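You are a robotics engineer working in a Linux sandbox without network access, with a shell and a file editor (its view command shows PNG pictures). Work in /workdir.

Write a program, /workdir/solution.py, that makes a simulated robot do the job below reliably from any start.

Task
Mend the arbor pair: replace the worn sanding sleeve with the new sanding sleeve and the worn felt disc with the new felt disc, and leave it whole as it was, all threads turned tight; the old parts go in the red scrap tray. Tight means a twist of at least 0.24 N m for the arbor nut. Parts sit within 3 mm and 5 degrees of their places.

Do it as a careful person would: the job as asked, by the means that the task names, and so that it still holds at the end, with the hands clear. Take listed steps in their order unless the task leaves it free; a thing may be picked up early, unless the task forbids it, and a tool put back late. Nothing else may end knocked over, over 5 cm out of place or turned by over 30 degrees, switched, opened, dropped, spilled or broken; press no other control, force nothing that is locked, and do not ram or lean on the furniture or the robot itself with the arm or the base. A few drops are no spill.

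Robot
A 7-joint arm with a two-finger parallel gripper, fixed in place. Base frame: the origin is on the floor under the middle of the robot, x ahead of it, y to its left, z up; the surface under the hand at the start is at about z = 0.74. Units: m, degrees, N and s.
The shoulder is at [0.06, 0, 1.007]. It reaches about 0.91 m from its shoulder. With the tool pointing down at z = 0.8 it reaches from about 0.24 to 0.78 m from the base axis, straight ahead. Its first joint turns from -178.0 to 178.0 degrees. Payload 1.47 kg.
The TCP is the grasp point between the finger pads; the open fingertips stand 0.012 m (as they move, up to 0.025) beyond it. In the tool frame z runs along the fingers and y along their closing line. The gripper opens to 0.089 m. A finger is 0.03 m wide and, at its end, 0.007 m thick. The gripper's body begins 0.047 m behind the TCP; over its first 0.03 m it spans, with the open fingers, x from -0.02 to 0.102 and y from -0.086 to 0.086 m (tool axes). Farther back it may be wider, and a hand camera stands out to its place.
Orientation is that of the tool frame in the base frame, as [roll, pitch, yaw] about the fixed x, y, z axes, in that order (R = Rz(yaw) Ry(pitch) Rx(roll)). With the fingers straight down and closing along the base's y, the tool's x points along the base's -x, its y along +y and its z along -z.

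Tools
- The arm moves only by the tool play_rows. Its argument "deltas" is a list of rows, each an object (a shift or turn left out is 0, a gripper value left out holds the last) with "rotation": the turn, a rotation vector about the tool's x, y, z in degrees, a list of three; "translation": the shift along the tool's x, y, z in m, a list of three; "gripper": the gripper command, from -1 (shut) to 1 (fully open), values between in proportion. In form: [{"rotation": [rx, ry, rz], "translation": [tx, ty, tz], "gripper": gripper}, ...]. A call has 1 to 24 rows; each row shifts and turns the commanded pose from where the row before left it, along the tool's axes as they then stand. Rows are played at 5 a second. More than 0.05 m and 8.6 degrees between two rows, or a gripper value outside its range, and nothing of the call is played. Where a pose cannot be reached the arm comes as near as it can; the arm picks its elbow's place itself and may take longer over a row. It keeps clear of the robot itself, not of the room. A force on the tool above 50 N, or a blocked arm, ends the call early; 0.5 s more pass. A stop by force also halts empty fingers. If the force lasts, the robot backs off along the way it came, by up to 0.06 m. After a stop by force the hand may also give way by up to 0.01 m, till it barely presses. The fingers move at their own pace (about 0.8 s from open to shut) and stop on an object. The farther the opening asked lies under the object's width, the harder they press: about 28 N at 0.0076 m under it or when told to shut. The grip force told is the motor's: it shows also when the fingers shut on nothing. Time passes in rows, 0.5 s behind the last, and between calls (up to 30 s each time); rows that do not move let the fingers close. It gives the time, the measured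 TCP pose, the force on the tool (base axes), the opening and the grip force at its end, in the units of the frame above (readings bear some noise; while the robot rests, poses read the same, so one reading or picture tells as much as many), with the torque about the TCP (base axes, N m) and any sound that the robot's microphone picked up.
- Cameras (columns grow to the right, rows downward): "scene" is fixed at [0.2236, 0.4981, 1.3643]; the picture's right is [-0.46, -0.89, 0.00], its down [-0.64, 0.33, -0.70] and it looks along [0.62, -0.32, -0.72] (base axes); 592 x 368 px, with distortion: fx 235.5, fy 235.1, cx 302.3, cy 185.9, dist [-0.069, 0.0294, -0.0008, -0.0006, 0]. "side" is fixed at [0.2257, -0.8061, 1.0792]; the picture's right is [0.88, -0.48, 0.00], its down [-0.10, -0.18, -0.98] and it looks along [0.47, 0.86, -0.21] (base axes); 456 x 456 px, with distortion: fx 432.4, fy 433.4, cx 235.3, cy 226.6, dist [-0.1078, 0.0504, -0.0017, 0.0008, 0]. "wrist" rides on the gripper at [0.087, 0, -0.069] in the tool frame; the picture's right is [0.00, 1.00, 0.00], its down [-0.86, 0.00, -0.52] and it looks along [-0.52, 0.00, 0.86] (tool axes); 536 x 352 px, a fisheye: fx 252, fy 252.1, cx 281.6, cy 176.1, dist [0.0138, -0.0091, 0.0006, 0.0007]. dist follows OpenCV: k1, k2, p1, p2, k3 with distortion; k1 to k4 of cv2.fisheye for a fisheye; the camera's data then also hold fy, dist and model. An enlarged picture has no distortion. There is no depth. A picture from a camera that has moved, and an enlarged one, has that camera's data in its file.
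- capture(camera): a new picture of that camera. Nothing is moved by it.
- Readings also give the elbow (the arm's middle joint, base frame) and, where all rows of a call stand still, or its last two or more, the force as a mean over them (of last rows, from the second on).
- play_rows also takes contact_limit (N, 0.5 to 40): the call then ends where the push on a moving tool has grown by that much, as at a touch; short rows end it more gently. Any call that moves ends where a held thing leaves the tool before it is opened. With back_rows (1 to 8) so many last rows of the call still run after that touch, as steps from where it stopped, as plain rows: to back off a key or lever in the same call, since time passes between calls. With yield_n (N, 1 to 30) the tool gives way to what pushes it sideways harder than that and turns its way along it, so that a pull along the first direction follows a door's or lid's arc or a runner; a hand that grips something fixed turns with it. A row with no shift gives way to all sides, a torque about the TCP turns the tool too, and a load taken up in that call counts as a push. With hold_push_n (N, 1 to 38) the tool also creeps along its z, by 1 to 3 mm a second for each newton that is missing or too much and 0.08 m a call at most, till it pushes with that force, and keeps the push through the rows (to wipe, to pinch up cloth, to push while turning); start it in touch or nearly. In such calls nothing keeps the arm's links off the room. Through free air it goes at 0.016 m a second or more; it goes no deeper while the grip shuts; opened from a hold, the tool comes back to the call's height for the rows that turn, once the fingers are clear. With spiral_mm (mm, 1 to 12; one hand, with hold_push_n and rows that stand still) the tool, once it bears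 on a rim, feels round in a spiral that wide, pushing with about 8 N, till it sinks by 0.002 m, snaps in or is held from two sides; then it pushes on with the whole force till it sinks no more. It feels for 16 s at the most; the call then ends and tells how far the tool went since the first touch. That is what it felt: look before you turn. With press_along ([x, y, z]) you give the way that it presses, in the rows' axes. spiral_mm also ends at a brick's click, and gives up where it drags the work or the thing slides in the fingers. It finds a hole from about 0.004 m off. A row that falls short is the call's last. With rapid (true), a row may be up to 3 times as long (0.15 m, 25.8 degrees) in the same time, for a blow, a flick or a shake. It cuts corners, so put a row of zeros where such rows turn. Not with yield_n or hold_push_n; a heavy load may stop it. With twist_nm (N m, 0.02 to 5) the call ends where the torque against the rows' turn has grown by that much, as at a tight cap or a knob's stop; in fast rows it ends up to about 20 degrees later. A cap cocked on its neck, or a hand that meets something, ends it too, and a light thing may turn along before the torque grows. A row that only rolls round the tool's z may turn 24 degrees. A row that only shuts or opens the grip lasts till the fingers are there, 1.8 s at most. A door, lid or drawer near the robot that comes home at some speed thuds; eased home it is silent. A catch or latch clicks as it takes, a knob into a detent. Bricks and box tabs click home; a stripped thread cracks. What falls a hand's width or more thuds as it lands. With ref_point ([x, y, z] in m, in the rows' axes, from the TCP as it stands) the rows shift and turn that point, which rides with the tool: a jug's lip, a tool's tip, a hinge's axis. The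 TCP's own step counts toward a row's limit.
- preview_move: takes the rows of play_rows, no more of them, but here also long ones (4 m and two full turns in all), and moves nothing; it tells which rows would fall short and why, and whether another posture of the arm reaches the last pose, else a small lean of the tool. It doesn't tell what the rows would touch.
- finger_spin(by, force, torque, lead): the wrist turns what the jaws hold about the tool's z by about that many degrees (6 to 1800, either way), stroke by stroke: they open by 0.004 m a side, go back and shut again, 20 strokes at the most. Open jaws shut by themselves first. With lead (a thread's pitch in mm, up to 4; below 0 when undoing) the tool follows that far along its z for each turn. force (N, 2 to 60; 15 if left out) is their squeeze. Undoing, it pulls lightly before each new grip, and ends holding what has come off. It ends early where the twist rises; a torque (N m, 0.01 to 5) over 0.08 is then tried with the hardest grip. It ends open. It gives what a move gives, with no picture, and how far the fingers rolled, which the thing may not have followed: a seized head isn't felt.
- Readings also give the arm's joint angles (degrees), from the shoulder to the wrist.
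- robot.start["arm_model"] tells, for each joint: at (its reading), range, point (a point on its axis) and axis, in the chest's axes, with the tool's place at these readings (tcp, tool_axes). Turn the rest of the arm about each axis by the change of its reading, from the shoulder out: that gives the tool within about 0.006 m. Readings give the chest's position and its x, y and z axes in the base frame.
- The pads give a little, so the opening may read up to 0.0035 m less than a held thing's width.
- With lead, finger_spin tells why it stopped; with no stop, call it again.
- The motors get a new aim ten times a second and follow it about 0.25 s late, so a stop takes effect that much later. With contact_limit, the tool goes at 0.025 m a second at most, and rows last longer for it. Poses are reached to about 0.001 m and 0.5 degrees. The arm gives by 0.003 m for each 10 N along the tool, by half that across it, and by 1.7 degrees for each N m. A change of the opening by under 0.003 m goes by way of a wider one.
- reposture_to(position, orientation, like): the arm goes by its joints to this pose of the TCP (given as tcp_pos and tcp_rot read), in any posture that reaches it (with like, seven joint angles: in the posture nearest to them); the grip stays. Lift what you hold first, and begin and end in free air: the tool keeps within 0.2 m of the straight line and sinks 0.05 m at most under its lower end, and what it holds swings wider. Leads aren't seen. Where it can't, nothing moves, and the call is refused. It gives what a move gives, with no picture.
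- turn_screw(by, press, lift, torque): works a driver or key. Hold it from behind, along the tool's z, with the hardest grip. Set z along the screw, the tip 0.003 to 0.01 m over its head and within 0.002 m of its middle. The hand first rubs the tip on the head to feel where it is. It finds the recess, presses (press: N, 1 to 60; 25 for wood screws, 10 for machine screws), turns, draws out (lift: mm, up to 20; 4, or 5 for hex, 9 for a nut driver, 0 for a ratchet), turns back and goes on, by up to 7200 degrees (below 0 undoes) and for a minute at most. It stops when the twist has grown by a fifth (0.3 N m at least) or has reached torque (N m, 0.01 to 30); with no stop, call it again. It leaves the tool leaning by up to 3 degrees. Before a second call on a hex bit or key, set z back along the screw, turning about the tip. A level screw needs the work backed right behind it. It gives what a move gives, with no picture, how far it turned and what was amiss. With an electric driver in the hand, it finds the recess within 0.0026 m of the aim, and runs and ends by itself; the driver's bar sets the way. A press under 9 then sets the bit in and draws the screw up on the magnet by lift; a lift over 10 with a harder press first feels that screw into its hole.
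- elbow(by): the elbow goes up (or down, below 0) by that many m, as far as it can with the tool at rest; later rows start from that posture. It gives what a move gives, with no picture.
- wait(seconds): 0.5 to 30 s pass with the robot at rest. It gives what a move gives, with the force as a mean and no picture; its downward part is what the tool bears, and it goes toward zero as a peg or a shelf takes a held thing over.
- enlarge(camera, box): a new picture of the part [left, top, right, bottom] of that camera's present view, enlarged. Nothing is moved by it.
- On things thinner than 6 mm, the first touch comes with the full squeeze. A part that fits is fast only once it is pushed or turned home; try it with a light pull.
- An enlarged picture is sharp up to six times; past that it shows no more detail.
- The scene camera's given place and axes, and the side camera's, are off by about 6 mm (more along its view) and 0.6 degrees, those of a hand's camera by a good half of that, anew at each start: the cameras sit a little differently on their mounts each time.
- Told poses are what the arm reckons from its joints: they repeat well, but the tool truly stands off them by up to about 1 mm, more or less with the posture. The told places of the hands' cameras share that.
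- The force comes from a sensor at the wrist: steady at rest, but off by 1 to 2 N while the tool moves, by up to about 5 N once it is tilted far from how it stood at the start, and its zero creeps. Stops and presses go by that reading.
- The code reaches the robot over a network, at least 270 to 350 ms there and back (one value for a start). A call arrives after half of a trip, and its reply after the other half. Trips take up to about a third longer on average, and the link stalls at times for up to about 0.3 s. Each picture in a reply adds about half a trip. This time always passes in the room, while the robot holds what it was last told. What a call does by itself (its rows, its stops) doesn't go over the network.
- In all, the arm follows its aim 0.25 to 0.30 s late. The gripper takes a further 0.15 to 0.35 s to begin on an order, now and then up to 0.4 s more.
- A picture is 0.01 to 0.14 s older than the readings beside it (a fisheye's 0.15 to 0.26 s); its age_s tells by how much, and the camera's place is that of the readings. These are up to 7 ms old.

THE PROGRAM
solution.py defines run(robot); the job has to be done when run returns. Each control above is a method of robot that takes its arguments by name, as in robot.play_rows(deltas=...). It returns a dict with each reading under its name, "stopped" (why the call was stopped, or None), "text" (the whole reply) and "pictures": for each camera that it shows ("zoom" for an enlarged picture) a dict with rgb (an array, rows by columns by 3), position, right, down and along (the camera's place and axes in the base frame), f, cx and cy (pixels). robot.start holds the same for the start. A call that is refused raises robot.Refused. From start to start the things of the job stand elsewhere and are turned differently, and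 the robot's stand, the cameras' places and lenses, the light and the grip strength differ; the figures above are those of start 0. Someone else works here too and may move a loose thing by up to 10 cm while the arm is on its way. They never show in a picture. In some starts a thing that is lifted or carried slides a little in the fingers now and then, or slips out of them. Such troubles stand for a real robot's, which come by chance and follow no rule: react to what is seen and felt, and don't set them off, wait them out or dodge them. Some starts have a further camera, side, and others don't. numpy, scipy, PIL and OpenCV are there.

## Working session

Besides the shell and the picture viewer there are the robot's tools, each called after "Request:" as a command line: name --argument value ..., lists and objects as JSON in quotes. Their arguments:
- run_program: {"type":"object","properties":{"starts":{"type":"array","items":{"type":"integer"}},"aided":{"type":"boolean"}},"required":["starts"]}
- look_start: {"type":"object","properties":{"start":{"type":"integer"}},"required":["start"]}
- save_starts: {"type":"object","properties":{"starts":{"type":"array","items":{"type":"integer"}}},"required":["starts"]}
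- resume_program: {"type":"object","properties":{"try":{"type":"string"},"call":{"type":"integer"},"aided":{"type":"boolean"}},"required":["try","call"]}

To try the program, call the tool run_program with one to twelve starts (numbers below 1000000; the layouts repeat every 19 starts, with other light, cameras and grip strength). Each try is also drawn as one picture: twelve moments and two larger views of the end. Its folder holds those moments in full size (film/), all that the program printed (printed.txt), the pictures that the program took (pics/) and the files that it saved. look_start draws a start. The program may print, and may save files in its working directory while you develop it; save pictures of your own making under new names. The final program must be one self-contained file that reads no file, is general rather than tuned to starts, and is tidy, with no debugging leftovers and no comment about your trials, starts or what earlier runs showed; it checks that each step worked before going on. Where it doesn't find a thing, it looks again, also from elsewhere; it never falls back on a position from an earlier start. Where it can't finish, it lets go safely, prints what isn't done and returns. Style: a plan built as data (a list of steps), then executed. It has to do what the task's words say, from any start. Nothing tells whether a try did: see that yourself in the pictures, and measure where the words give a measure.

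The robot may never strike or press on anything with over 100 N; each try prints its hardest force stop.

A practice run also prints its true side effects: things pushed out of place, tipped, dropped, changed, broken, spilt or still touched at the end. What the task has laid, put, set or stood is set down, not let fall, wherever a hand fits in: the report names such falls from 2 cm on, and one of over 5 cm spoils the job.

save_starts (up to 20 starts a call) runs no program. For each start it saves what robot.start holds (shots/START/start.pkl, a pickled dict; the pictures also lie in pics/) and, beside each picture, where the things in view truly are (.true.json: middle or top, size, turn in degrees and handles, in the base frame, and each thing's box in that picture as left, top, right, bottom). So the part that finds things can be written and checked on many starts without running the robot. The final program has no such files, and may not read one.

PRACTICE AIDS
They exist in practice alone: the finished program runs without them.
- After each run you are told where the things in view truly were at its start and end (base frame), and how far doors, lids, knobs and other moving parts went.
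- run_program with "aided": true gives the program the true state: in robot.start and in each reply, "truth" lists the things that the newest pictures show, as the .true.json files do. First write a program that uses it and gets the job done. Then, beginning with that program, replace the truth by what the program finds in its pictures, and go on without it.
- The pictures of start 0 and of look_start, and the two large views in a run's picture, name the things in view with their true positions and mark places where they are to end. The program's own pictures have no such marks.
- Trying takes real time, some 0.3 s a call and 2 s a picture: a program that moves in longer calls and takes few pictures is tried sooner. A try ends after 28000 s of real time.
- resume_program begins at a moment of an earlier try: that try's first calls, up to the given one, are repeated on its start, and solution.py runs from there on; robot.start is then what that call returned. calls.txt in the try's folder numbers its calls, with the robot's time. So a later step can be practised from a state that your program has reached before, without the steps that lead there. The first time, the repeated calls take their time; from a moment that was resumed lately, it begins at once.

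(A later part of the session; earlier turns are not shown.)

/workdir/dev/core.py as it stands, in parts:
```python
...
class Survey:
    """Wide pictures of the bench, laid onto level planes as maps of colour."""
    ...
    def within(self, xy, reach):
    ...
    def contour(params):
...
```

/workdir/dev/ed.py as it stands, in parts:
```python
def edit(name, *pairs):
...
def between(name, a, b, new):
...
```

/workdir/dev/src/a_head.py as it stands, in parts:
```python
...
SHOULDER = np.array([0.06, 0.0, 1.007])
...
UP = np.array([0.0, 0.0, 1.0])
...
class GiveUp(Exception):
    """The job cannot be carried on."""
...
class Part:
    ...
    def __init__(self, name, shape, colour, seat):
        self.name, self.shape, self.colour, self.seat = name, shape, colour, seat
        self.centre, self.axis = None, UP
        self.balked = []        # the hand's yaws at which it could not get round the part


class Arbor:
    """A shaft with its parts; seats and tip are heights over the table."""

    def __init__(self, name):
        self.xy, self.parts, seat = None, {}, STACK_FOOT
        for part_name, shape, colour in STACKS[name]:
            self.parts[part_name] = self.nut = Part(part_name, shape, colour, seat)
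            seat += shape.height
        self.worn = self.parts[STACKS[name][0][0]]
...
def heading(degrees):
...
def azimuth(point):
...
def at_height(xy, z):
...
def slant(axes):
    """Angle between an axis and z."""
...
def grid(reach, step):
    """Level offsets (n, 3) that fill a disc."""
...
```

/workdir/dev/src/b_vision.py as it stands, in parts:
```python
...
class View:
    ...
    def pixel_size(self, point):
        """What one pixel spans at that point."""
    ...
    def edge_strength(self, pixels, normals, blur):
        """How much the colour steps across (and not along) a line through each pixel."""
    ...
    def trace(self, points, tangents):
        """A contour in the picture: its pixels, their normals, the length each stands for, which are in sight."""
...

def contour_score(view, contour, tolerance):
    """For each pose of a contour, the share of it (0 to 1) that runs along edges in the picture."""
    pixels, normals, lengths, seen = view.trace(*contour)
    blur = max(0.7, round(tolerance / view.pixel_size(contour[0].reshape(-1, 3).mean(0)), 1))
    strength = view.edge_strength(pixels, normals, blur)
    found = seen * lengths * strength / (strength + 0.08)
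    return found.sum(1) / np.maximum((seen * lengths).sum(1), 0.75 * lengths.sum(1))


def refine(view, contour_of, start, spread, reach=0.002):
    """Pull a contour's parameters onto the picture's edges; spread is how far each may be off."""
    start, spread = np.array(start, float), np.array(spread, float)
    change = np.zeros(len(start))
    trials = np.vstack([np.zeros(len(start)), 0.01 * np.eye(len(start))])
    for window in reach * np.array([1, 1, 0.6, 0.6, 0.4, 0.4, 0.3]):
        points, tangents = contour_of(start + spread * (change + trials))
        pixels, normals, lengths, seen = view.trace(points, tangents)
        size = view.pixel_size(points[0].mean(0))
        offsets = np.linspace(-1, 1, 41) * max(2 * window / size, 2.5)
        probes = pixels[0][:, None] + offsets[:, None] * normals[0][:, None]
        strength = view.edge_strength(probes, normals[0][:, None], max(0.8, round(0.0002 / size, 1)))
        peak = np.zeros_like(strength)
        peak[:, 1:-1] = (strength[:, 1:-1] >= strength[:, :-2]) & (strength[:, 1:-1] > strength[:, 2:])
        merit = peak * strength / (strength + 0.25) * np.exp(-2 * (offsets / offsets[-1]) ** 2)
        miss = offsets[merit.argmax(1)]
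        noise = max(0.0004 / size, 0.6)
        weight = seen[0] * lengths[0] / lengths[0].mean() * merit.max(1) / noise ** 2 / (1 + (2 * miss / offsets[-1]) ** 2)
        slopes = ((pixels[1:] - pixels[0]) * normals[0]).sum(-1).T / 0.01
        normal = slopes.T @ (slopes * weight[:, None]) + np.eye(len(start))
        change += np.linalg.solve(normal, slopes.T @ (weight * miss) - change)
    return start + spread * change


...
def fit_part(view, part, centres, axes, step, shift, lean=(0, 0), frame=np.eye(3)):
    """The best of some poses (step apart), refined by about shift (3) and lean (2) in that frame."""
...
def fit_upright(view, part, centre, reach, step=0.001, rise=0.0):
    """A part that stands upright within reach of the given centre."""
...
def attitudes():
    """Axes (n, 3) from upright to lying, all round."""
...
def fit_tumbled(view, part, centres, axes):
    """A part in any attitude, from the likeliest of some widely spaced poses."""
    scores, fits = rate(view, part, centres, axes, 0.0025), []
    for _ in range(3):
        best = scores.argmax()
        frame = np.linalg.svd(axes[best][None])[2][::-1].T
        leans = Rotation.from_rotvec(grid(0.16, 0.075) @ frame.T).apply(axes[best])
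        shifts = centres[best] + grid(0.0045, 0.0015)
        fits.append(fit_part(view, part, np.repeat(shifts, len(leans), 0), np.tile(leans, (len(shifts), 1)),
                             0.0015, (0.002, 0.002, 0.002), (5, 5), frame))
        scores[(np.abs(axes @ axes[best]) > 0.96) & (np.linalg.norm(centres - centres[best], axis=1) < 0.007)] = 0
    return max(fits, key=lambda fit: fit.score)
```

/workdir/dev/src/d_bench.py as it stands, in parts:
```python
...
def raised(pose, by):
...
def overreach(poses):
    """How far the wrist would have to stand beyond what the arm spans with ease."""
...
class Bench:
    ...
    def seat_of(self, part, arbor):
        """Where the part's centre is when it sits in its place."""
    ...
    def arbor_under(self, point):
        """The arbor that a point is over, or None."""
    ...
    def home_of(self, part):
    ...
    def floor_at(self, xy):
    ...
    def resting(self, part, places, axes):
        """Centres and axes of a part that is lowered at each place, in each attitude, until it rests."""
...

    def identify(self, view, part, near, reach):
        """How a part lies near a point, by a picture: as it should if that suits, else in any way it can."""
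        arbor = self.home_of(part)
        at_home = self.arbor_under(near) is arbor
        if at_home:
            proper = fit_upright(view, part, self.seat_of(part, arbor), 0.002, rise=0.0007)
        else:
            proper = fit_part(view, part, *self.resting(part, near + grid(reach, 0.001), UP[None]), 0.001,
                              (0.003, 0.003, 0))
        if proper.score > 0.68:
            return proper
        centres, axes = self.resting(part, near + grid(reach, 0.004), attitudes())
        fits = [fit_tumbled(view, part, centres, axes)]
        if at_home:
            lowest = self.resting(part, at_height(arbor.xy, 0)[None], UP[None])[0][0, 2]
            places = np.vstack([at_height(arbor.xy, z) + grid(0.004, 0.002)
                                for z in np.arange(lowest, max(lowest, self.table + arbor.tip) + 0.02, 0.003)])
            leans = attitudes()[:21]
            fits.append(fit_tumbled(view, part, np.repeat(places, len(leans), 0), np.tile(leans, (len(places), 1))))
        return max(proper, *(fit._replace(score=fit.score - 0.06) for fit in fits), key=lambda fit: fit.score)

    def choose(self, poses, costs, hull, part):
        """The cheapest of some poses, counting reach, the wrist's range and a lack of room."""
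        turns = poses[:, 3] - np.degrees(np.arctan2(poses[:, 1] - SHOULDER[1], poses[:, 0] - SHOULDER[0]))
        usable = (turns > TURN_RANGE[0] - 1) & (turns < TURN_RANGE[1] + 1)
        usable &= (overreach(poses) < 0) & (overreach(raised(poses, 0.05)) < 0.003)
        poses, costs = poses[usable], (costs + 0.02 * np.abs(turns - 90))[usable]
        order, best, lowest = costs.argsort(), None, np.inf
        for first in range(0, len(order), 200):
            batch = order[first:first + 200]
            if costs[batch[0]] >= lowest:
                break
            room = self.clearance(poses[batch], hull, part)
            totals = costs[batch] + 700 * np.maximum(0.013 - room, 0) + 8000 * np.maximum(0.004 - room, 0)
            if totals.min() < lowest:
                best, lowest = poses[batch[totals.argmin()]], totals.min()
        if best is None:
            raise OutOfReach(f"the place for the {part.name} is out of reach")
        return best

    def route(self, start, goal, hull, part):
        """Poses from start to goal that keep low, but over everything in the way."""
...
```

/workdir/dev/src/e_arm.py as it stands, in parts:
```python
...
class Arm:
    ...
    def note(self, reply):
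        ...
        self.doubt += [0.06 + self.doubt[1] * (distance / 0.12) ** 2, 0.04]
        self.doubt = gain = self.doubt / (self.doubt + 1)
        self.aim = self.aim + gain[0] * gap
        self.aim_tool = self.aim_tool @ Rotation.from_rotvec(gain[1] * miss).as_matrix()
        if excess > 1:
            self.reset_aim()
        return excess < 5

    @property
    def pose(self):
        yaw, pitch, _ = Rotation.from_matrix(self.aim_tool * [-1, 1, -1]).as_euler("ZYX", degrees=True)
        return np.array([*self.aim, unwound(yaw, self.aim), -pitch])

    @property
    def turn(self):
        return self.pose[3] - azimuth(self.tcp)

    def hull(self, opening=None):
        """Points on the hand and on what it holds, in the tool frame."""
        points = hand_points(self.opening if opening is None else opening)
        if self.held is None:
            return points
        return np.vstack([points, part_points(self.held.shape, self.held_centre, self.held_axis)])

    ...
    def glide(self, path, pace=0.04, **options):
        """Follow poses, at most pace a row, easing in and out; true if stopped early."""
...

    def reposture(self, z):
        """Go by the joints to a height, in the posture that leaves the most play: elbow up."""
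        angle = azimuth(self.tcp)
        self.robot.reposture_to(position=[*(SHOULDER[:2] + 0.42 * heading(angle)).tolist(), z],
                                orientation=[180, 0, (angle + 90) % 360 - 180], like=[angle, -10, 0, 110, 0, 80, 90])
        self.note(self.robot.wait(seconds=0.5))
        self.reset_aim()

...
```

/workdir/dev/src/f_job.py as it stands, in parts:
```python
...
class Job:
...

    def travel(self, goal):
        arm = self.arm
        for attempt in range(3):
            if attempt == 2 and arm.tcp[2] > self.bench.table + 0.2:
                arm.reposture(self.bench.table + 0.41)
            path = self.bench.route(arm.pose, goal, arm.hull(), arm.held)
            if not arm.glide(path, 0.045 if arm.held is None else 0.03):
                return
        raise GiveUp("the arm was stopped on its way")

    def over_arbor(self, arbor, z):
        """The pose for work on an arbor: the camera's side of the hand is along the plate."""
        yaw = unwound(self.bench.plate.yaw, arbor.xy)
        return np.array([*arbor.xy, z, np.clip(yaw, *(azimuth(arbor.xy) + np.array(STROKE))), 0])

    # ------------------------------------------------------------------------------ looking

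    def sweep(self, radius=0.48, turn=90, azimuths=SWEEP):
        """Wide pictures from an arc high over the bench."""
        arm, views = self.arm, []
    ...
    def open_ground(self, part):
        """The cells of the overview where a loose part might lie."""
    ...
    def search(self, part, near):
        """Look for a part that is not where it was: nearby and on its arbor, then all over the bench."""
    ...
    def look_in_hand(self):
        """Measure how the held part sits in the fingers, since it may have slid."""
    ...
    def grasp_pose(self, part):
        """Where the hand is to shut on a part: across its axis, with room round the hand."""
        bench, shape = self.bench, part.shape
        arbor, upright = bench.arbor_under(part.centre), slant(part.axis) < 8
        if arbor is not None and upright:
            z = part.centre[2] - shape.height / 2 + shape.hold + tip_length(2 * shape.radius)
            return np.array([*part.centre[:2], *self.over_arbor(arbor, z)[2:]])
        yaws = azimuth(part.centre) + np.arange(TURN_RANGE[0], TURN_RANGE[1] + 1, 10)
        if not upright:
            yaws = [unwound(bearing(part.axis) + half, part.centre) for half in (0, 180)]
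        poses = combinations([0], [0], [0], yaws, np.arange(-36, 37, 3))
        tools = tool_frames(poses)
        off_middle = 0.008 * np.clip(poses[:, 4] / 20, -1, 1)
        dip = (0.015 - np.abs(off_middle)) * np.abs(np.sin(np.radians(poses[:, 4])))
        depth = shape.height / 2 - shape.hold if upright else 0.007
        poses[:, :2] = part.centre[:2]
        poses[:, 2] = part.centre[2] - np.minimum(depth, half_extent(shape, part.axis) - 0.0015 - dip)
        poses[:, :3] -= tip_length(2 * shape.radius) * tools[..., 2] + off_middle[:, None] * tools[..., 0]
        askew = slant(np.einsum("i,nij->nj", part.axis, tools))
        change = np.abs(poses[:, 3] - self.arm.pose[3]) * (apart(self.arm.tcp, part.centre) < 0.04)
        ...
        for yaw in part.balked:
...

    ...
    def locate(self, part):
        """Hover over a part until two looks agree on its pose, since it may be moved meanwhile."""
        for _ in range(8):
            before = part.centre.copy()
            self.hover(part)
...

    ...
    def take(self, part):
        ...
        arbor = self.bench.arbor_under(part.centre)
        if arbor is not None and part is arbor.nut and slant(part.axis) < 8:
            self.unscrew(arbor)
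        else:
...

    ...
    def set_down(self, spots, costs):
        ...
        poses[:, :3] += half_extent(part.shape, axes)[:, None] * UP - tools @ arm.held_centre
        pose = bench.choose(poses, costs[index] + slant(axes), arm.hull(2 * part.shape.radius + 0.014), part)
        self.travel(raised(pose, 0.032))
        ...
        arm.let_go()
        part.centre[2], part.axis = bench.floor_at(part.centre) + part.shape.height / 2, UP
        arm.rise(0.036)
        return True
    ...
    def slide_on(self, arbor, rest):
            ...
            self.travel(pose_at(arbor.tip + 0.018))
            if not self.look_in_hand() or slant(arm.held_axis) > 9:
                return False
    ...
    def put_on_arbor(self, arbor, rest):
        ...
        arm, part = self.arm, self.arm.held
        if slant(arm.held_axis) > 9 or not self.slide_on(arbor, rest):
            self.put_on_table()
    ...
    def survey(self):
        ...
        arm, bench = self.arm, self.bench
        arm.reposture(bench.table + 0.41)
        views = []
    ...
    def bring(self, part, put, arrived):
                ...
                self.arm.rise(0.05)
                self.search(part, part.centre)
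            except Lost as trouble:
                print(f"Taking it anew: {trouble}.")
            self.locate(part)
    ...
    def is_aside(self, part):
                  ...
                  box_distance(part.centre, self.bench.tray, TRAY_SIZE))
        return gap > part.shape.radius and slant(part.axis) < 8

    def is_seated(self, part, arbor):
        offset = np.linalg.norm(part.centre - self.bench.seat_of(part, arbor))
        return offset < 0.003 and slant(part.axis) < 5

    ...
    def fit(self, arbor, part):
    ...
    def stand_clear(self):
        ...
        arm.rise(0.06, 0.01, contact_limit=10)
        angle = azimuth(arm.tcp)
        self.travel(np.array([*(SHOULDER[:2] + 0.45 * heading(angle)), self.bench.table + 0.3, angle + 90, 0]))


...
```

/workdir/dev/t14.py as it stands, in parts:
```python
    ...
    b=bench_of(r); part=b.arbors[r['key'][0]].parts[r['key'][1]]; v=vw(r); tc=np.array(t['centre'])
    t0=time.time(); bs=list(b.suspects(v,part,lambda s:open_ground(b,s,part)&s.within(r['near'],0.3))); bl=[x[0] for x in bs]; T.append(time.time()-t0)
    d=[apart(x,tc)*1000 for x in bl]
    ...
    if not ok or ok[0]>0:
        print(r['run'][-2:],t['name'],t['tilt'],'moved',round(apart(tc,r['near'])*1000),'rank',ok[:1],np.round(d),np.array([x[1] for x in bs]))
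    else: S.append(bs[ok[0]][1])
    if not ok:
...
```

View /workdir/runs/017_start37/film.png

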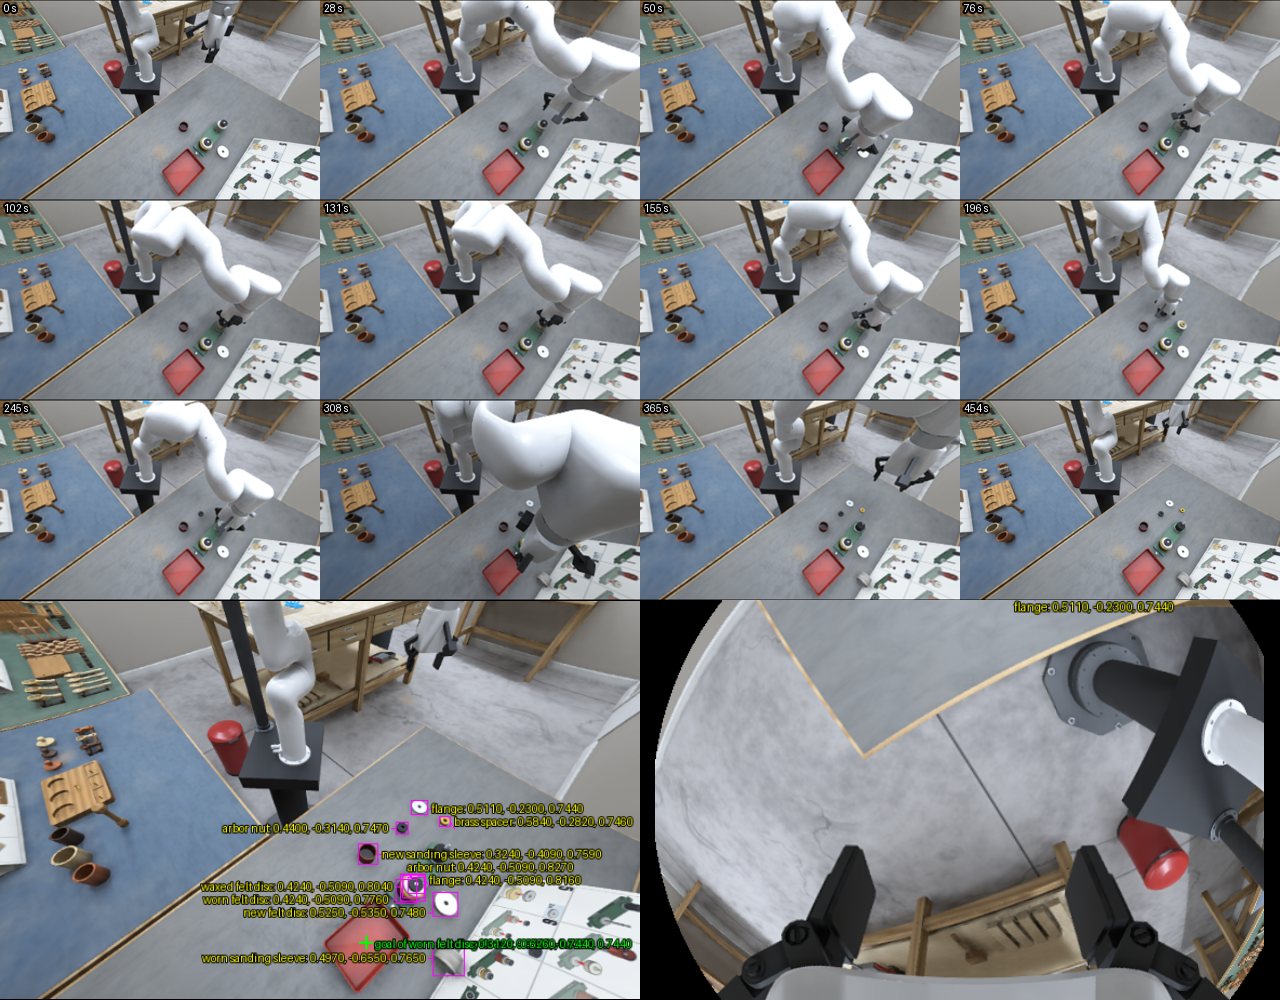

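```bash
cd /workdir; python3 - <<'E'
exec(open('/workdir/dev/ed.py').read())
edit('a_head.py','''        self.balked = []        # the hand's yaws at which it could not get round the part
''','''        self.balked = []        # the hand's yaws at which it could not get round the part

    def tilt(self, axes=None):
        """How far the part (or the part with such axes) is from standing the right way up."""
        axes = self.axis if axes is None else axes
        return np.where((axes[..., 2] < 0) & (self.shape.collar > 0), 180 - slant(axes), slant(axes))

    def either_way(self, axes):
        """These axes, and the reversed ones if they make the part look different."""
        return np.vstack([axes, -axes] if self.shape.collar else [axes])
''')
between('b_vision.py','def contour_score','def refine','''def contour_score(view, contour, tolerance):
    """For each pose of a contour, the share of it (0 to 1) that runs along edges in the picture."""
    pixels, normals, lengths, seen = view.trace(*contour)
    blur = max(0.7, round(tolerance / view.pixel_size(contour[0].reshape(-1, 3).mean(0)), 1))
    strength = view.edge_strength(pixels, normals, blur)
    shown, found = seen * lengths, strength / (strength + 0.08)
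    # Edges have to be found in all directions, or else a pair of straight lines would do.
    ways = shown[..., None] * ((normals @ heading(np.arange(0, 180, 45))) ** 2) ** 3
    weakest = (np.einsum("nm,nmk->nk", found, ways) / (ways.sum(1) + 1e-9)).min(1)
    return np.minimum((shown * found).sum(1) / np.maximum(shown.sum(1), 0.75 * lengths.sum(1)), weakest + 0.25)


''')
edit('b_vision.py','scores[(np.abs(axes @ axes[best]) > 0.96)','scores[(axes @ axes[best] > 0.96)')
between('d_bench.py','    def identify','    def choose','''    def identify(self, view, part, near, reach):
        """How a part lies near a point, by a picture: as it should if that suits, else in any way it can."""
        arbor, flat = self.home_of(part), part.either_way(UP)
        at_home = self.arbor_under(near) is arbor
        if at_home:
            proper = fit_upright(view, part, self.seat_of(part, arbor), 0.002, rise=0.0007)
        else:
            proper = fit_part(view, part, *self.resting(part, near + grid(reach, 0.001), flat), 0.001, (0.003, 0.003, 0))
        if proper.score > 0.68:
            return proper
        poses = [self.resting(part, near + grid(reach, 0.004), part.either_way(attitudes()))]
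        if at_home:
            lowest = self.resting(part, at_height(arbor.xy, 0)[None], UP[None])[0][0, 2]
            places = np.vstack([at_height(arbor.xy, z) + grid(0.004, 0.002)
                                for z in np.arange(lowest, max(lowest, self.table + arbor.tip) + 0.02, 0.003)])
            leans = part.either_way(attitudes()[:21])
            poses.append((np.repeat(places, len(leans), 0), np.tile(leans, (len(places), 1))))
        odd = max((fit_tumbled(view, part, *some) for some in poses), key=lambda fit: fit.score)
        return odd._replace(score=odd.score - 0.03) if odd.score > proper.score + 0.06 else proper

''')
edit('d_bench.py','''        usable &= (overreach(poses) < 0) & (overreach(raised(poses, 0.05)) < 0.003)
''','''        usable &= (overreach(poses) < 0) & (overreach(raised(poses, 0.05)) < 0.003)
        # Fingers that lean far outward would come into line with the forearm, where the wrist flips over.
        radii = np.linalg.norm(poses[:, :2] - SHOULDER[:2], axis=1)
        usable &= poses[:, 4] * np.cos(np.radians(turns)) < np.interp(radii, [0.4, 0.7, 0.8], [8, 26, 37])
''')
edit('e_arm.py','''    def hull(self''','''    @property
    def contorted(self):
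        """Whether the arm has drifted into a posture in which the wrist lacks its usual range."""
        return abs(self.pose[4]) < 5 and abs(self.reply["joint angles"][6] + self.turn - 180) > 45

    def hull(self''')
between('f_job.py','    def travel(self','    def over_arbor','''    def travel(self, goal):
        """Go to a pose, clear of all that is known; if need be, by way of a better posture."""
        arm, bench = self.arm, self.bench
        for attempt in range(3):
            stopped = arm.glide(bench.route(arm.pose, goal, arm.hull(), arm.held), 0.03 if arm.held else 0.045)
            if not stopped and not arm.contorted:
                return
            if attempt or not stopped:
                arm.glide(bench.route(arm.pose, self.aloft(), arm.hull(), arm.held), 0.03)
                if arm.tcp[2] > bench.table + 0.22:
                    arm.reposture(self.aloft())
        raise GiveUp("the arm was stopped on its way")

    def aloft(self):
        """A pose high over the table and clear of the work."""
        angle = azimuth(self.arm.tcp)
        return np.array([*(SHOULDER[:2] + 0.42 * heading(angle)), self.bench.table + 0.41, angle + 90, 0])

''')
between('e_arm.py','    def reposture(self','        self.note(self.robot.wait(seconds=0.5))','''    def reposture(self, pose):
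        """Go by the joints to an upright pose, in the posture that leaves the most play: elbow up."""
        self.robot.reposture_to(position=pose[:3].tolist(), orientation=[180, 0, float(pose[3] % 360 - 180)],
                                like=[azimuth(pose), -10, 0, 110, 0, 80, 90])
''')
edit('f_job.py','arm.reposture(bench.table + 0.41)','arm.reposture(self.aloft())',
'''        angle = azimuth(arm.tcp)
        self.travel(np.array([*(SHOULDER[:2] + 0.45 * heading(angle)), self.bench.table + 0.3, angle + 90, 0]))
''','''        self.travel(self.aloft())
''',
'''yaws, np.arange(-36, 37, 3))''','''yaws, np.arange(-57 if shape.collar else -36, 37, 3))''',
'''off_middle = 0.008 * np.clip(poses[:, 4] / 20, -1, 1)''','''off_middle = np.interp(poses[:, 4], [-57, -36, -20, 20], [-0.011, -0.008, -0.008, 0.008])''',
'''askew = slant(np.einsum("i,nij->nj", part.axis, tools))''','''askew = part.tilt(-np.einsum("i,nij->nj", part.axis, tools))''',
'''part is arbor.nut and slant(part.axis) < 8:''','''part is arbor.nut and part.tilt() < 8:''',
'''costs[index] + slant(axes),''','''costs[index] + part.tilt(axes),''',
'''        part.centre[2], part.axis = bench.floor_at(part.centre) + part.shape.height / 2, UP
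''','''        if slant(part.axis) < 55:
            part.centre[2] = bench.floor_at(part.centre) + part.shape.height / 2
            part.axis = np.sign(part.axis[2]) * UP
''',
'''not self.look_in_hand() or slant(arm.held_axis) > 9:''','''not self.look_in_hand() or part.tilt(-arm.held_axis) > 9:''',
'''if slant(arm.held_axis) > 9 or not self.slide_on''','''if part.tilt(-arm.held_axis) > 9 or not self.slide_on''',
'''part.shape.radius and slant(part.axis) < 8''','''part.shape.radius and part.tilt() < 8''',
'''offset < 0.003 and slant(part.axis) < 5''','''offset < 0.003 and part.tilt() < 5''',
'''                self.search(part, part.centre)
''','''                self.search(part, part.centre)
                continue
''','''        for _ in range(8):
            try:''','''        for _ in range(12):
            try:''',
'''        arbor, upright = bench.arbor_under(part.centre), slant(part.axis) < 8
        if arbor is not None and upright:''','''        arbor, flat = bench.arbor_under(part.centre), slant(part.axis) < 8
        if arbor is not None and flat:''','        if not upright:\n','        if not flat:\n','shape.hold if upright else','shape.hold if flat else')
s=open('/workdir/dev/t14.py').read().replace("lambda s:open_ground(b,s,part)&s.within(r['near'],0.3))); bl=[x[0] for x in bs]","open_ground(b,Survey([],0),part)&Survey([],0).within(r['near'],0.3))); bl=bs").replace(",np.array([x[1] for x in bs]))",")").replace("S.append(bs[ok[0]][1])","S.append(1)")
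open('/workdir/dev/t14.py','w').write(s)
E
(python3 dev/t10.py > /tmp/o2.txt 2>&1; python3 dev/t15.py >> /tmp/o2.txt 2>&1; python3 dev/t11.py 1 > /tmp/o1.txt 2>&1 ) & timeout 570 python3 dev/t14.py;  python3 dev/t11.py 0 > /tmp/o0.txt 2>&1; wait; cat /tmp/o2.txt; cat /tmp/o0.txt /tmp/o1.txt | grep -v "^52"
```

```text
39 new sanding sleeve 90 moved 269 rank [] []
42 worn sanding sleeve 17 moved 5 rank [1] [32.  4. 77. 42.]
42 worn felt disc 0 moved 7 rank [3] [305. 280.  86.  10.]
44 arbor nut 0 moved 171 rank [2] [115. 296.   0. 385.]
47 brass spacer 0 moved 1 rank [] [113.  51. 222.  51.]
47 brass spacer 0 moved 1 rank [] [ 28. 251. 106. 153.]
49 arbor nut 0 moved 114 rank [1] [329.   1. 341. 386.]
54 worn sanding sleeve 90 moved 725 rank [] [958. 989. 731. 797.]
54 worn sanding sleeve 90 moved 725 rank [] [983. 917. 656. 826.]
54 new felt disc 0 moved 17 rank [] [102.  20. 120. 128.]
54 new felt disc 0 moved 17 rank [] [121. 140. 147. 159.]
54 arbor nut 146 moved 23 rank [2] [235. 200.   7. 154.]
54 arbor nut 146 moved 23 rank [1] [241.   6. 130.  24.]
54 flange 180 moved 81 rank [1] [58.  1. 16. 64.]
7
[1.3  2.25 3.08] [1. 1. 1.] 92
('arbor nut', 'arbor') 23 mean [0.71 0.71 0.01] min [0.32 0.34] max 0.11
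('arbor nut', 'table') 20 mean [0.79 0.8  0.01] min [0.78 0.78] max 0.02
('brass spacer', 'arbor') 20 mean [0.68 0.68 0.02] min [0.62 0.62] max 0.15
('brass spacer', 'table') 20 mean [0.84 0.84 0.04] min [0.83 0.82] max 0.14
('flange', 'arbor') 20 mean [0.73 0.72 0.02] min [0.68 0.68] max 0.04
('flange', 'table') 22 mean [0.79 0.79 0.1 ] min [0.76 0.78] max 0.55
('new felt disc', 'arbor') 5 mean [0.74 0.73 0.01] min [0.73 0.72] max 0.02
('new felt disc', 'table') 6 mean [0.87 0.87 0.02] min [0.84 0.85] max 0.03
('new sanding sleeve', 'arbor') 5 mean [0.83 0.82 0.02] min [0.82 0.81] max 0.03
('new sanding sleeve', 'table') 7 mean [0.87 0.87 0.03] min [0.84 0.84] max 0.05
('waxed felt disc', 'arbor') 10 mean [0.71 0.71 0.03] min [0.7 0.7] max 0.07
('waxed felt disc', 'table') 10 mean [0.85 0.85 0.03] min [0.85 0.85] max 0.04
('worn felt disc', 'arbor') 5 mean [0.71 0.7  0.03] min [0.69 0.68] max 0.04
('worn felt disc', 'table') 5 mean [0.86 0.86 0.02] min [0.85 0.85] max 0.04
('worn sanding sleeve', 'arbor') 5 mean [0.71 0.71 0.03] min [0.68 0.69] max 0.04
('worn sanding sleeve', 'table') 5 mean [0.83 0.84 2.36] min [0.81 0.82] max 4.94
('hand', 'arbor', 0) 21 up [0.71 0.73 0.8 ] down [0.39 0.43 0.49] diff [0.27 0.36]
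('hand', 'arbor', 180) 1 up [0.47 0.47 0.47] down [0.73 0.73 0.73] diff [-0.26 -0.26]
('inspect', 'arbor', 0) 64 up [0.71 0.76 0.78] down [0.49 0.54 0.57] diff [0.19 0.26]
('inspect', 'arbor', 180) 2 up [0.64 0.64 0.64] down [0.73 0.73 0.73] diff [-0.09 -0.09]
('inspect', 'table', 0) 69 up [0.59 0.79 0.82] down [0.47 0.53 0.57] diff [0.12 0.31]
('inspect', 'table', 180) 9 up [0.57 0.62 0.64] down [0.7  0.77 0.79] diff [-0.17 -0.13]
39 worn sanding sleeve tilt 8 -> 0 err [ 3.81 -2.01  7.1 ] 0.71
39 flange tilt 14 -> 0 err [ 2.26 -0.11  2.  ] 0.78
39 worn felt disc tilt 0 -> 0 err [2.16 0.1  6.1 ] 0.75
42 new sanding sleeve tilt 90 -> 90 err [-2.34 -0.59  1.16] 0.59
42 arbor nut tilt 0 -> 0 err [-1.57 -0.04  1.3 ] 0.6
44 arbor nut tilt 90 -> 71 err [-2.44 -4.21  0.24] 0.55
44 worn felt disc tilt 18 -> 17 err [2.11 0.66 6.24] 0.78
47 arbor nut tilt 90 -> 85 err [ 1.88 -2.76  5.1 ] 0.59
49 arbor nut tilt 0 -> 0 err [-0.52 -0.5   1.1 ] 0.51
49 waxed felt disc tilt 0 -> 42 err [ 0.22 -1.1  13.48] 0.53
49 worn felt disc tilt 21 -> 11 err [ 2.86 -3.19  9.2 ] 0.65
54 arbor nut tilt 34 -> 14 err [ 2.13 -1.51 -4.1 ] 0.58
   NEG 54 worn sanding sleeve on flange 0.53 0
54 waxed felt disc tilt 0 -> 4 err [ 1.45  4.55 11.71] 0.73
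pos [0.01 0.54 0.8 ] 59 neg [0.25 0.39 0.53] 118 93.7026674747467
39 new sanding sleeve tilt 90 -> 0 err [-14.95  -7.96  -5.9 ] 0.0
39 arbor nut tilt 0 -> 0 err [-1.97  0.06  0.6 ] 0.51
39 flange tilt 14 -> 0 err [-0.93 -1.76  2.  ] 0.78
39 worn felt disc tilt 0 -> 0 err [-2.05 -3.23  6.1 ] 0.69
42 worn sanding sleeve tilt 17 -> 28 err [1.66 1.51 5.31] 0.87
49 waxed felt disc tilt 0 -> 8 err [-8.16 -4.71 22.39] 0.65
54 arbor nut tilt 34 -> 21 err [-4.41 -7.68 16.82] 0.42
pos [0.   0.5  0.81] 59 neg [0.25 0.38 0.46] 118 94.61333894729614
```

```bash
cd /workdir && wc -l dev/src/*.py && cat dev/build.sh && cat dev/drop.py && cat dev/src/a_head.py
```

```text
  163 dev/src/a_head.py
  232 dev/src/b_vision.py
  137 dev/src/c_survey.py
  214 dev/src/d_bench.py
  158 dev/src/e_arm.py
  606 dev/src/f_job.py
 1510 total
#!/bin/bash
cd /workdir; cat dev/src/[a-z]_*.py > dev/core.py
if [ "$1" = final ]; then cp dev/core.py solution.py; else cat dev/core.py dev/hook.py $2 > solution.py; fi
python3 -c "import ast;ast.parse(open('/workdir/solution.py').read())" && wc -l solution.py

# ======================= fault injection (development only)
_RNG = None
_play = Arm.play
def _play_drop(self, rows, **options):
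    global _RNG
    if _RNG is None: _RNG = np.random.default_rng(int(abs(self.robot.start['pictures']['wrist']['rgb'].astype(int).sum())) % 100000)
    if self.held is not None and not options and len(rows) > 7 and abs(rows[1].get('rotation', [0, 0, 0])[2]) < 20:
        p = 0.12 if self.held.shape is SPACER else 0.5 if self.held.shape is SLEEVE else 0.22
        if _ST.get('drops', {}).get(id(self.held), 0) < 1 and _RNG.random() < p:
            _ST.setdefault('drops', {})[id(self.held)] = 1
            k = int(_RNG.integers(0, len(rows) - 4)); rows = [dict(r) for r in rows[:k + 6]]
            rows[k]['gripper'] = float(min(2 * (2 * self.held.shape.radius + 0.02) / MAX_OPENING - 1, 1))
            _P('DROP', self.held.name, k)
            _play(self, rows); self.note(self.robot.wait(seconds=1.0))
            part, self.held = self.held, None
            raise Slipped(f'the {part.name} was dropped')
    return _play(self, rows, **options)
Arm.play = _play_drop
"""Mend the arbor pair: swap the worn sanding sleeve and the worn felt disc for the new ones.

The hand camera surveys the bench and measures both arbors.  A plan (a list of steps) then strips
each arbor down to its worn part, lays that in the scrap tray and rebuilds the stack.  Every part
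is looked at before it is gripped, in the hand, and after it is put down.
Units are metres, degrees and newtons, in the robot's base frame unless said otherwise.
"""
from collections import namedtuple

import cv2
import numpy as np
from scipy.spatial.transform import Rotation

# ---------------------------------------------------------------------------------- the job

# hold: how far over the part's underside the fingertips grip it; squeeze: how far under its width
# they are told to go (a hard grip makes a sleeve too oval for its drum); collar: the height of its
# narrower foot.  A part with a collar has to be the right way up: its axis points away from the collar.
Shape = namedtuple("Shape", "radius height bore bevel hold squeeze collar", defaults=(0,))
NUT = Shape(0.017, 0.015, 0.0052, 0.0003, 0.003, 0.034, 0.003)
SPACER = Shape(0.015, 0.012, 0.0058, 0.0007, 0.0015, 0.03)
FLANGE = Shape(0.025, 0.008, 0.0058, 0.0007, 0.0015, 0.05)
SLEEVE = Shape(0.025, 0.038, 0.0222, 0.0007, 0.020, 0.0032)
DISC = Shape(0.029, 0.016, 0.0058, 0.0010, 0.006, 0.008)
COLLAR_RADIUS = 0.0122

# Each stack from the bottom up, as (name, shape, colour); the lowest part is the worn one.
STACKS = {
    "sand": [("worn sanding sleeve", SLEEVE, "dull"), ("flange", FLANGE, "pale"),
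             ("brass spacer", SPACER, "brass"), ("arbor nut", NUT, "dark")],
    "buff": [("worn felt disc", DISC, "black"), ("brass spacer", SPACER, "brass"),
             ("waxed felt disc", DISC, "yellow"), ("flange", FLANGE, "pale"),
             ("arbor nut", NUT, "dark")],
}
SPARES = {"sand": ("new sanding sleeve", SLEEVE, "red"), "buff": ("new felt disc", DISC, "pale")}

STACK_FOOT = 0.028          # underside of each stack, over the table
SHAFT_PROUD = 0.0016        # the shaft's tip stands this far out of a tight nut
ARBOR_SPACING = 0.14
THREAD_PITCH = 0.0015
TWIST_NEEDED = 0.24
PLATE_SIZE = (0.215, 0.068, 0.02)
LUGS_SIZE = (0.26, 0.025, 0.01)
TRAY_SIZE = (0.17, 0.12, 0.04)
TRAY_WALL = 0.003
TRAY_FLOOR = 0.004
LEAFLET_SIZE = (0.42, 0.193, 0.265)

# ---------------------------------------------------------------------------------- the robot

TABLE_GUESS = 0.74
SHOULDER = np.array([0.06, 0.0, 1.007])
MAX_OPENING = 0.0887
CAMERA_AT = np.array([0.087, 0.0, -0.069])
UP = np.array([0.0, 0.0, 1.0])
# The hand's turn is the way its camera looks, counted from the direction away from the shoulder.
TURN_RANGE = (20, 300)
STROKE = (50, 290)          # the turns between which the hand works a nut
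SWEEP = (-80, -55, -30, -5, 20)     # azimuths from which the whole bench is seen
GOOD_FIT = 0.55             # the least score at which a part counts as seen in a close picture


class Lost(Exception):
    """Handling a part went amiss; it has to be looked at and taken anew."""


class Slipped(Lost):
    """The held part has left the fingers."""


class GiveUp(Exception):
    """The job cannot be carried on."""


class OutOfReach(GiveUp):
    """The arm has no pose for that place."""


class Part:
    """A ring-shaped part, with its pose as last seen and its seat on its arbor."""

    def __init__(self, name, shape, colour, seat):
        self.name, self.shape, self.colour, self.seat = name, shape, colour, seat
        self.centre, self.axis = None, UP
        self.balked = []        # the hand's yaws at which it could not get round the part

    def tilt(self, axes=None):
        """How far the part (or the part with such axes) is from standing the right way up."""
        axes = self.axis if axes is None else axes
        return np.where((axes[..., 2] < 0) & (self.shape.collar > 0), 180 - slant(axes), slant(axes))

    def either_way(self, axes):
        """These axes, and the reversed ones if they make the part look different."""
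        return np.vstack([axes, -axes] if self.shape.collar else [axes])


class Arbor:
    """A shaft with its parts; seats and tip are heights over the table."""

    def __init__(self, name):
        self.xy, self.parts, seat = None, {}, STACK_FOOT
        for part_name, shape, colour in STACKS[name]:
            self.parts[part_name] = self.nut = Part(part_name, shape, colour, seat)
            seat += shape.height
        self.worn = self.parts[STACKS[name][0][0]]
        self.spare = self.parts[SPARES[name][0]] = Part(*SPARES[name], STACK_FOOT)
        self.tip = seat + SHAFT_PROUD


def unit(v):
    return v / np.maximum(np.linalg.norm(v, axis=-1, keepdims=True), 1e-12)


def heading(degrees):
    return np.array([np.cos(np.radians(degrees)), np.sin(np.radians(degrees))])


def bearing(v):
    return float(np.degrees(np.arctan2(v[1], v[0])))


def azimuth(point):
    return bearing(np.asarray(point)[:2] - SHOULDER[:2])


def apart(a, b):
    """Horizontal distance."""
    return float(np.hypot(a[0] - b[0], a[1] - b[1]))


def at_height(xy, z):
    return np.array([xy[0], xy[1], z], float)


def slant(axes):
    """Angle between an axis and z."""
    return np.degrees(np.arccos(np.minimum(np.abs(axes[..., 2]), 1)))


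def combinations(*values):
    """One row for each combination of the values."""
    return np.stack(np.meshgrid(*values, indexing="ij"), -1).reshape(-1, len(values)).astype(float)


def grid(reach, step):
    """Level offsets (n, 3) that fill a disc."""
    ticks = np.arange(-round(reach / step), round(reach / step) + 1) * step
    offsets = combinations(ticks, ticks, [0])
    return offsets[np.linalg.norm(offsets, axis=1) <= reach + 1e-9]


def half_extent(shape, axes):
    """How far a part with such an axis reaches below its centre."""
    cos = np.minimum(np.abs(axes[..., 2]), 1)
    return shape.height / 2 * cos + shape.radius * np.sqrt(1 - cos ** 2)


def tip_length(opening):
    """How far the fingertips stand beyond the TCP at this opening."""
    return float(np.interp(opening, [0, 0.029, 0.036, 0.05, 0.058, 0.0666, MAX_OPENING],
                           [0.0245, 0.0251, 0.0246, 0.0231, 0.0216, 0.0195, 0.0123]))
```

```bash
cd /workdir && cat dev/src/e_arm.py
```

```text
# ---------------------------------------------------------------------------------- the arm

class Arm:
    """Moves, grips and takes pictures; raises Slipped as soon as a held part has left the fingers."""

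    def __init__(self, robot):
        self.robot, self.mount, self.grey = robot, np.zeros(6), np.ones(3)
        self.lens = robot.start["pictures"]["wrist"]
        self.held = self.held_centre = self.held_axis = None
        self.note(robot.start)
        self.reset_aim()

    def note(self, reply):
        self.reply, self.opening = reply, reply["grip_width"]
        self.tcp = np.array(reply["tcp_pos"], float)
        self.tool = Rotation.from_euler("xyz", reply["tcp_rot"], degrees=True).as_matrix()

    def reset_aim(self):
        """Rows count from the commanded pose, which is not told; the aim is an estimate of it."""
        self.aim, self.aim_tool, self.doubt = self.tcp, self.tool, np.ones(2)

    def correct_aim(self, distance):
        """Draw the aim toward the measured pose (a scalar Kalman filter); false if the arm fell short."""
        gap, miss = self.tcp - self.aim, Rotation.from_matrix(self.aim_tool.T @ self.tool).as_rotvec()
        excess = max(np.linalg.norm(gap) / 0.0025, np.degrees(np.linalg.norm(miss)) / 1.5)
        self.doubt += [0.06 + self.doubt[1] * (distance / 0.12) ** 2, 0.04]
        self.doubt = gain = self.doubt / (self.doubt + 1)
        self.aim = self.aim + gain[0] * gap
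        self.aim_tool = self.aim_tool @ Rotation.from_rotvec(gain[1] * miss).as_matrix()
        if excess > 1:
            self.reset_aim()
        return excess < 5

    @property
    def pose(self):
        yaw, pitch, _ = Rotation.from_matrix(self.aim_tool * [-1, 1, -1]).as_euler("ZYX", degrees=True)
        return np.array([*self.aim, unwound(yaw, self.aim), -pitch])

    @property
    def turn(self):
        return self.pose[3] - azimuth(self.tcp)

    @property
    def contorted(self):
        """Whether the arm has drifted into a posture in which the wrist lacks its usual range."""
        return abs(self.pose[4]) < 5 and abs(self.reply["joint angles"][6] + self.turn - 180) > 45

    def hull(self, opening=None):
        """Points on the hand and on what it holds, in the tool frame."""
        points = hand_points(self.opening if opening is None else opening)
        if self.held is None:
            return points
        return np.vstack([points, part_points(self.held.shape, self.held_centre, self.held_axis)])

    def play(self, rows, **options):
        """Play rows; true if the call was stopped early."""
        self.note(self.robot.play_rows(deltas=rows, **options))
        stopped = bool(self.reply["stopped"])
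        for row in rows:
            self.aim = self.aim + self.aim_tool @ row.get("translation", np.zeros(3))
            turn = Rotation.from_rotvec(row.get("rotation", np.zeros(3)), degrees=True)
            self.aim_tool = self.aim_tool @ turn.as_matrix()
        if stopped and not options:
            self.note(self.robot.wait(seconds=1.0))
        if stopped and "contact_limit" in options:  # such moves are upright, and the aim stays on their line
            self.aim[2] = self.tcp[2]
        elif stopped or "hold_push_n" in options:
            self.reset_aim()
        if self.held is not None:
            self.held.centre = self.tcp + self.tool @ self.held_centre
            self.held.axis = self.tool @ self.held_axis
            width = 2 * self.held.shape.radius
            if self.opening < max(width / 2, width - 0.8 * self.held.shape.squeeze):
                part, self.held = self.held, None
                raise Slipped(f"the {part.name} slipped out of the fingers")
        return stopped

    def glide(self, path, pace=0.04, **options):
        """Follow poses, at most pace a row, easing in and out; true if stopped early."""
        path = np.vstack([self.pose, path])
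        steps = np.diff(path, axis=0)
        lengths = np.maximum(np.linalg.norm(steps[:, :3], axis=1) / pace, np.hypot(*steps[:, 3:].T) / 7.5)
        marks = np.r_[0, np.cumsum(lengths + 1e-6)]
        calls = int(marks[-1] / 21) + 1
        count = int(marks[-1] / calls) + 3
        speeds = np.minimum(np.minimum(np.arange(count) + 0.5, count - 0.5 - np.arange(count)) / 2, 1)
        for call in range(calls):
            stations = (call + np.cumsum(speeds) / speeds.sum()) * marks[-1] / calls
            poses = np.stack([np.interp(stations, marks, column) for column in path.T], -1)
            start, point, frame, rows = self.aim, self.aim, self.aim_tool, []
            for pose, tool in zip(poses, tool_frames(poses)):
                turn = Rotation.from_matrix(frame.T @ tool).as_rotvec(degrees=True)
                rows.append({"translation": ((pose[:3] - point) @ frame).tolist(), "rotation": turn.tolist()})
                point, frame = pose[:3], tool
            if self.play(rows + [{}], **options) or not self.correct_aim(np.linalg.norm(self.aim - start)):
                return True
        return False

    def rise(self, by, pace=0.015, **options):
        """Go straight up, or inward too where the arm's reach ends."""
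        self.glide(within_reach(raised(self.pose, by)), pace, **options)

    def reposture(self, pose):
        """Go by the joints to an upright pose, in the posture that leaves the most play: elbow up."""
        self.robot.reposture_to(position=pose[:3].tolist(), orientation=[180, 0, float(pose[3] % 360 - 180)],
                                like=[azimuth(pose), -10, 0, 110, 0, 80, 90])
        self.note(self.robot.wait(seconds=0.5))
        self.reset_aim()

    def settle(self, pose):
        """Correct what a move has left over."""
        for _ in range(2):
            if np.any(np.abs(pose - self.pose) > [0.0003, 0.0003, 0.0004, 0.5, 0.3]):
                self.glide(pose, 0.01)

    def feel_down(self, pose, pace=0.0015, limit=3.5):
        """Go down to a pose until something is touched; true if so."""
        if not self.glide(pose, pace, contact_limit=limit):
            return False
        return self.tcp[2] - pose[2] < 0.002 or self.glide(pose, 0.001, contact_limit=2.5)

    def grip(self, opening):
        """Set the fingers to an opening; zero shuts them with all their force."""
        self.play([{"gripper": float(np.clip(2 * opening / MAX_OPENING - 1, -1, 1))}])

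    def let_go(self):
        part, self.held = self.held, None
        self.grip(2 * part.shape.radius + 0.014)

    def roll(self, degrees, rows, lead=0.0, **options):
        """Turn about the tool's z (above zero does a thread up); true if stopped early."""
        row = {"rotation": [0, 0, degrees / rows], "translation": [0, 0, lead * degrees / rows / 360]}
        return self.play([row] * rows, **options)

    def wind(self, turn):
        """Roll the open hand to a turn."""
        degrees = float(self.turn - turn)
        self.roll(degrees, int(abs(degrees) / 23.9) + 1)
        self.correct_aim(0)

    def view_of(self, picture):
        return View(picture, self.tcp, self.tool, self.opening, self.mount, self.grey)

    def look(self):
        return self.view_of(self.robot.capture(camera="wrist")["pictures"]["wrist"])

    def zoom(self, point, radius):
        """An enlarged picture of what lies within radius of a point."""
        ray = (point - self.tcp) @ self.tool - CAMERA_AT - self.mount[:3]
        x, y, z = np.array([[0, 1, 0], [-0.856, 0, -0.517], [-0.517, 0, 0.856]]) @ ray
        middle = unit(np.array([x, y])) * np.arctan2(np.hypot(x, y), z) * self.lens["f"]
        size = np.array(self.lens["rgb"].shape[1::-1])
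        half = int(np.clip(self.lens["f"] * radius / np.linalg.norm(ray), 45, 150))
        middle = np.clip(middle + [self.lens["cx"], self.lens["cy"]], half, size - half).astype(int)
        box = [int(value) for value in (*(middle - half), *(middle + half))]
        return self.view_of(self.robot.enlarge(camera="wrist", box=box)["pictures"]["zoom"])
```

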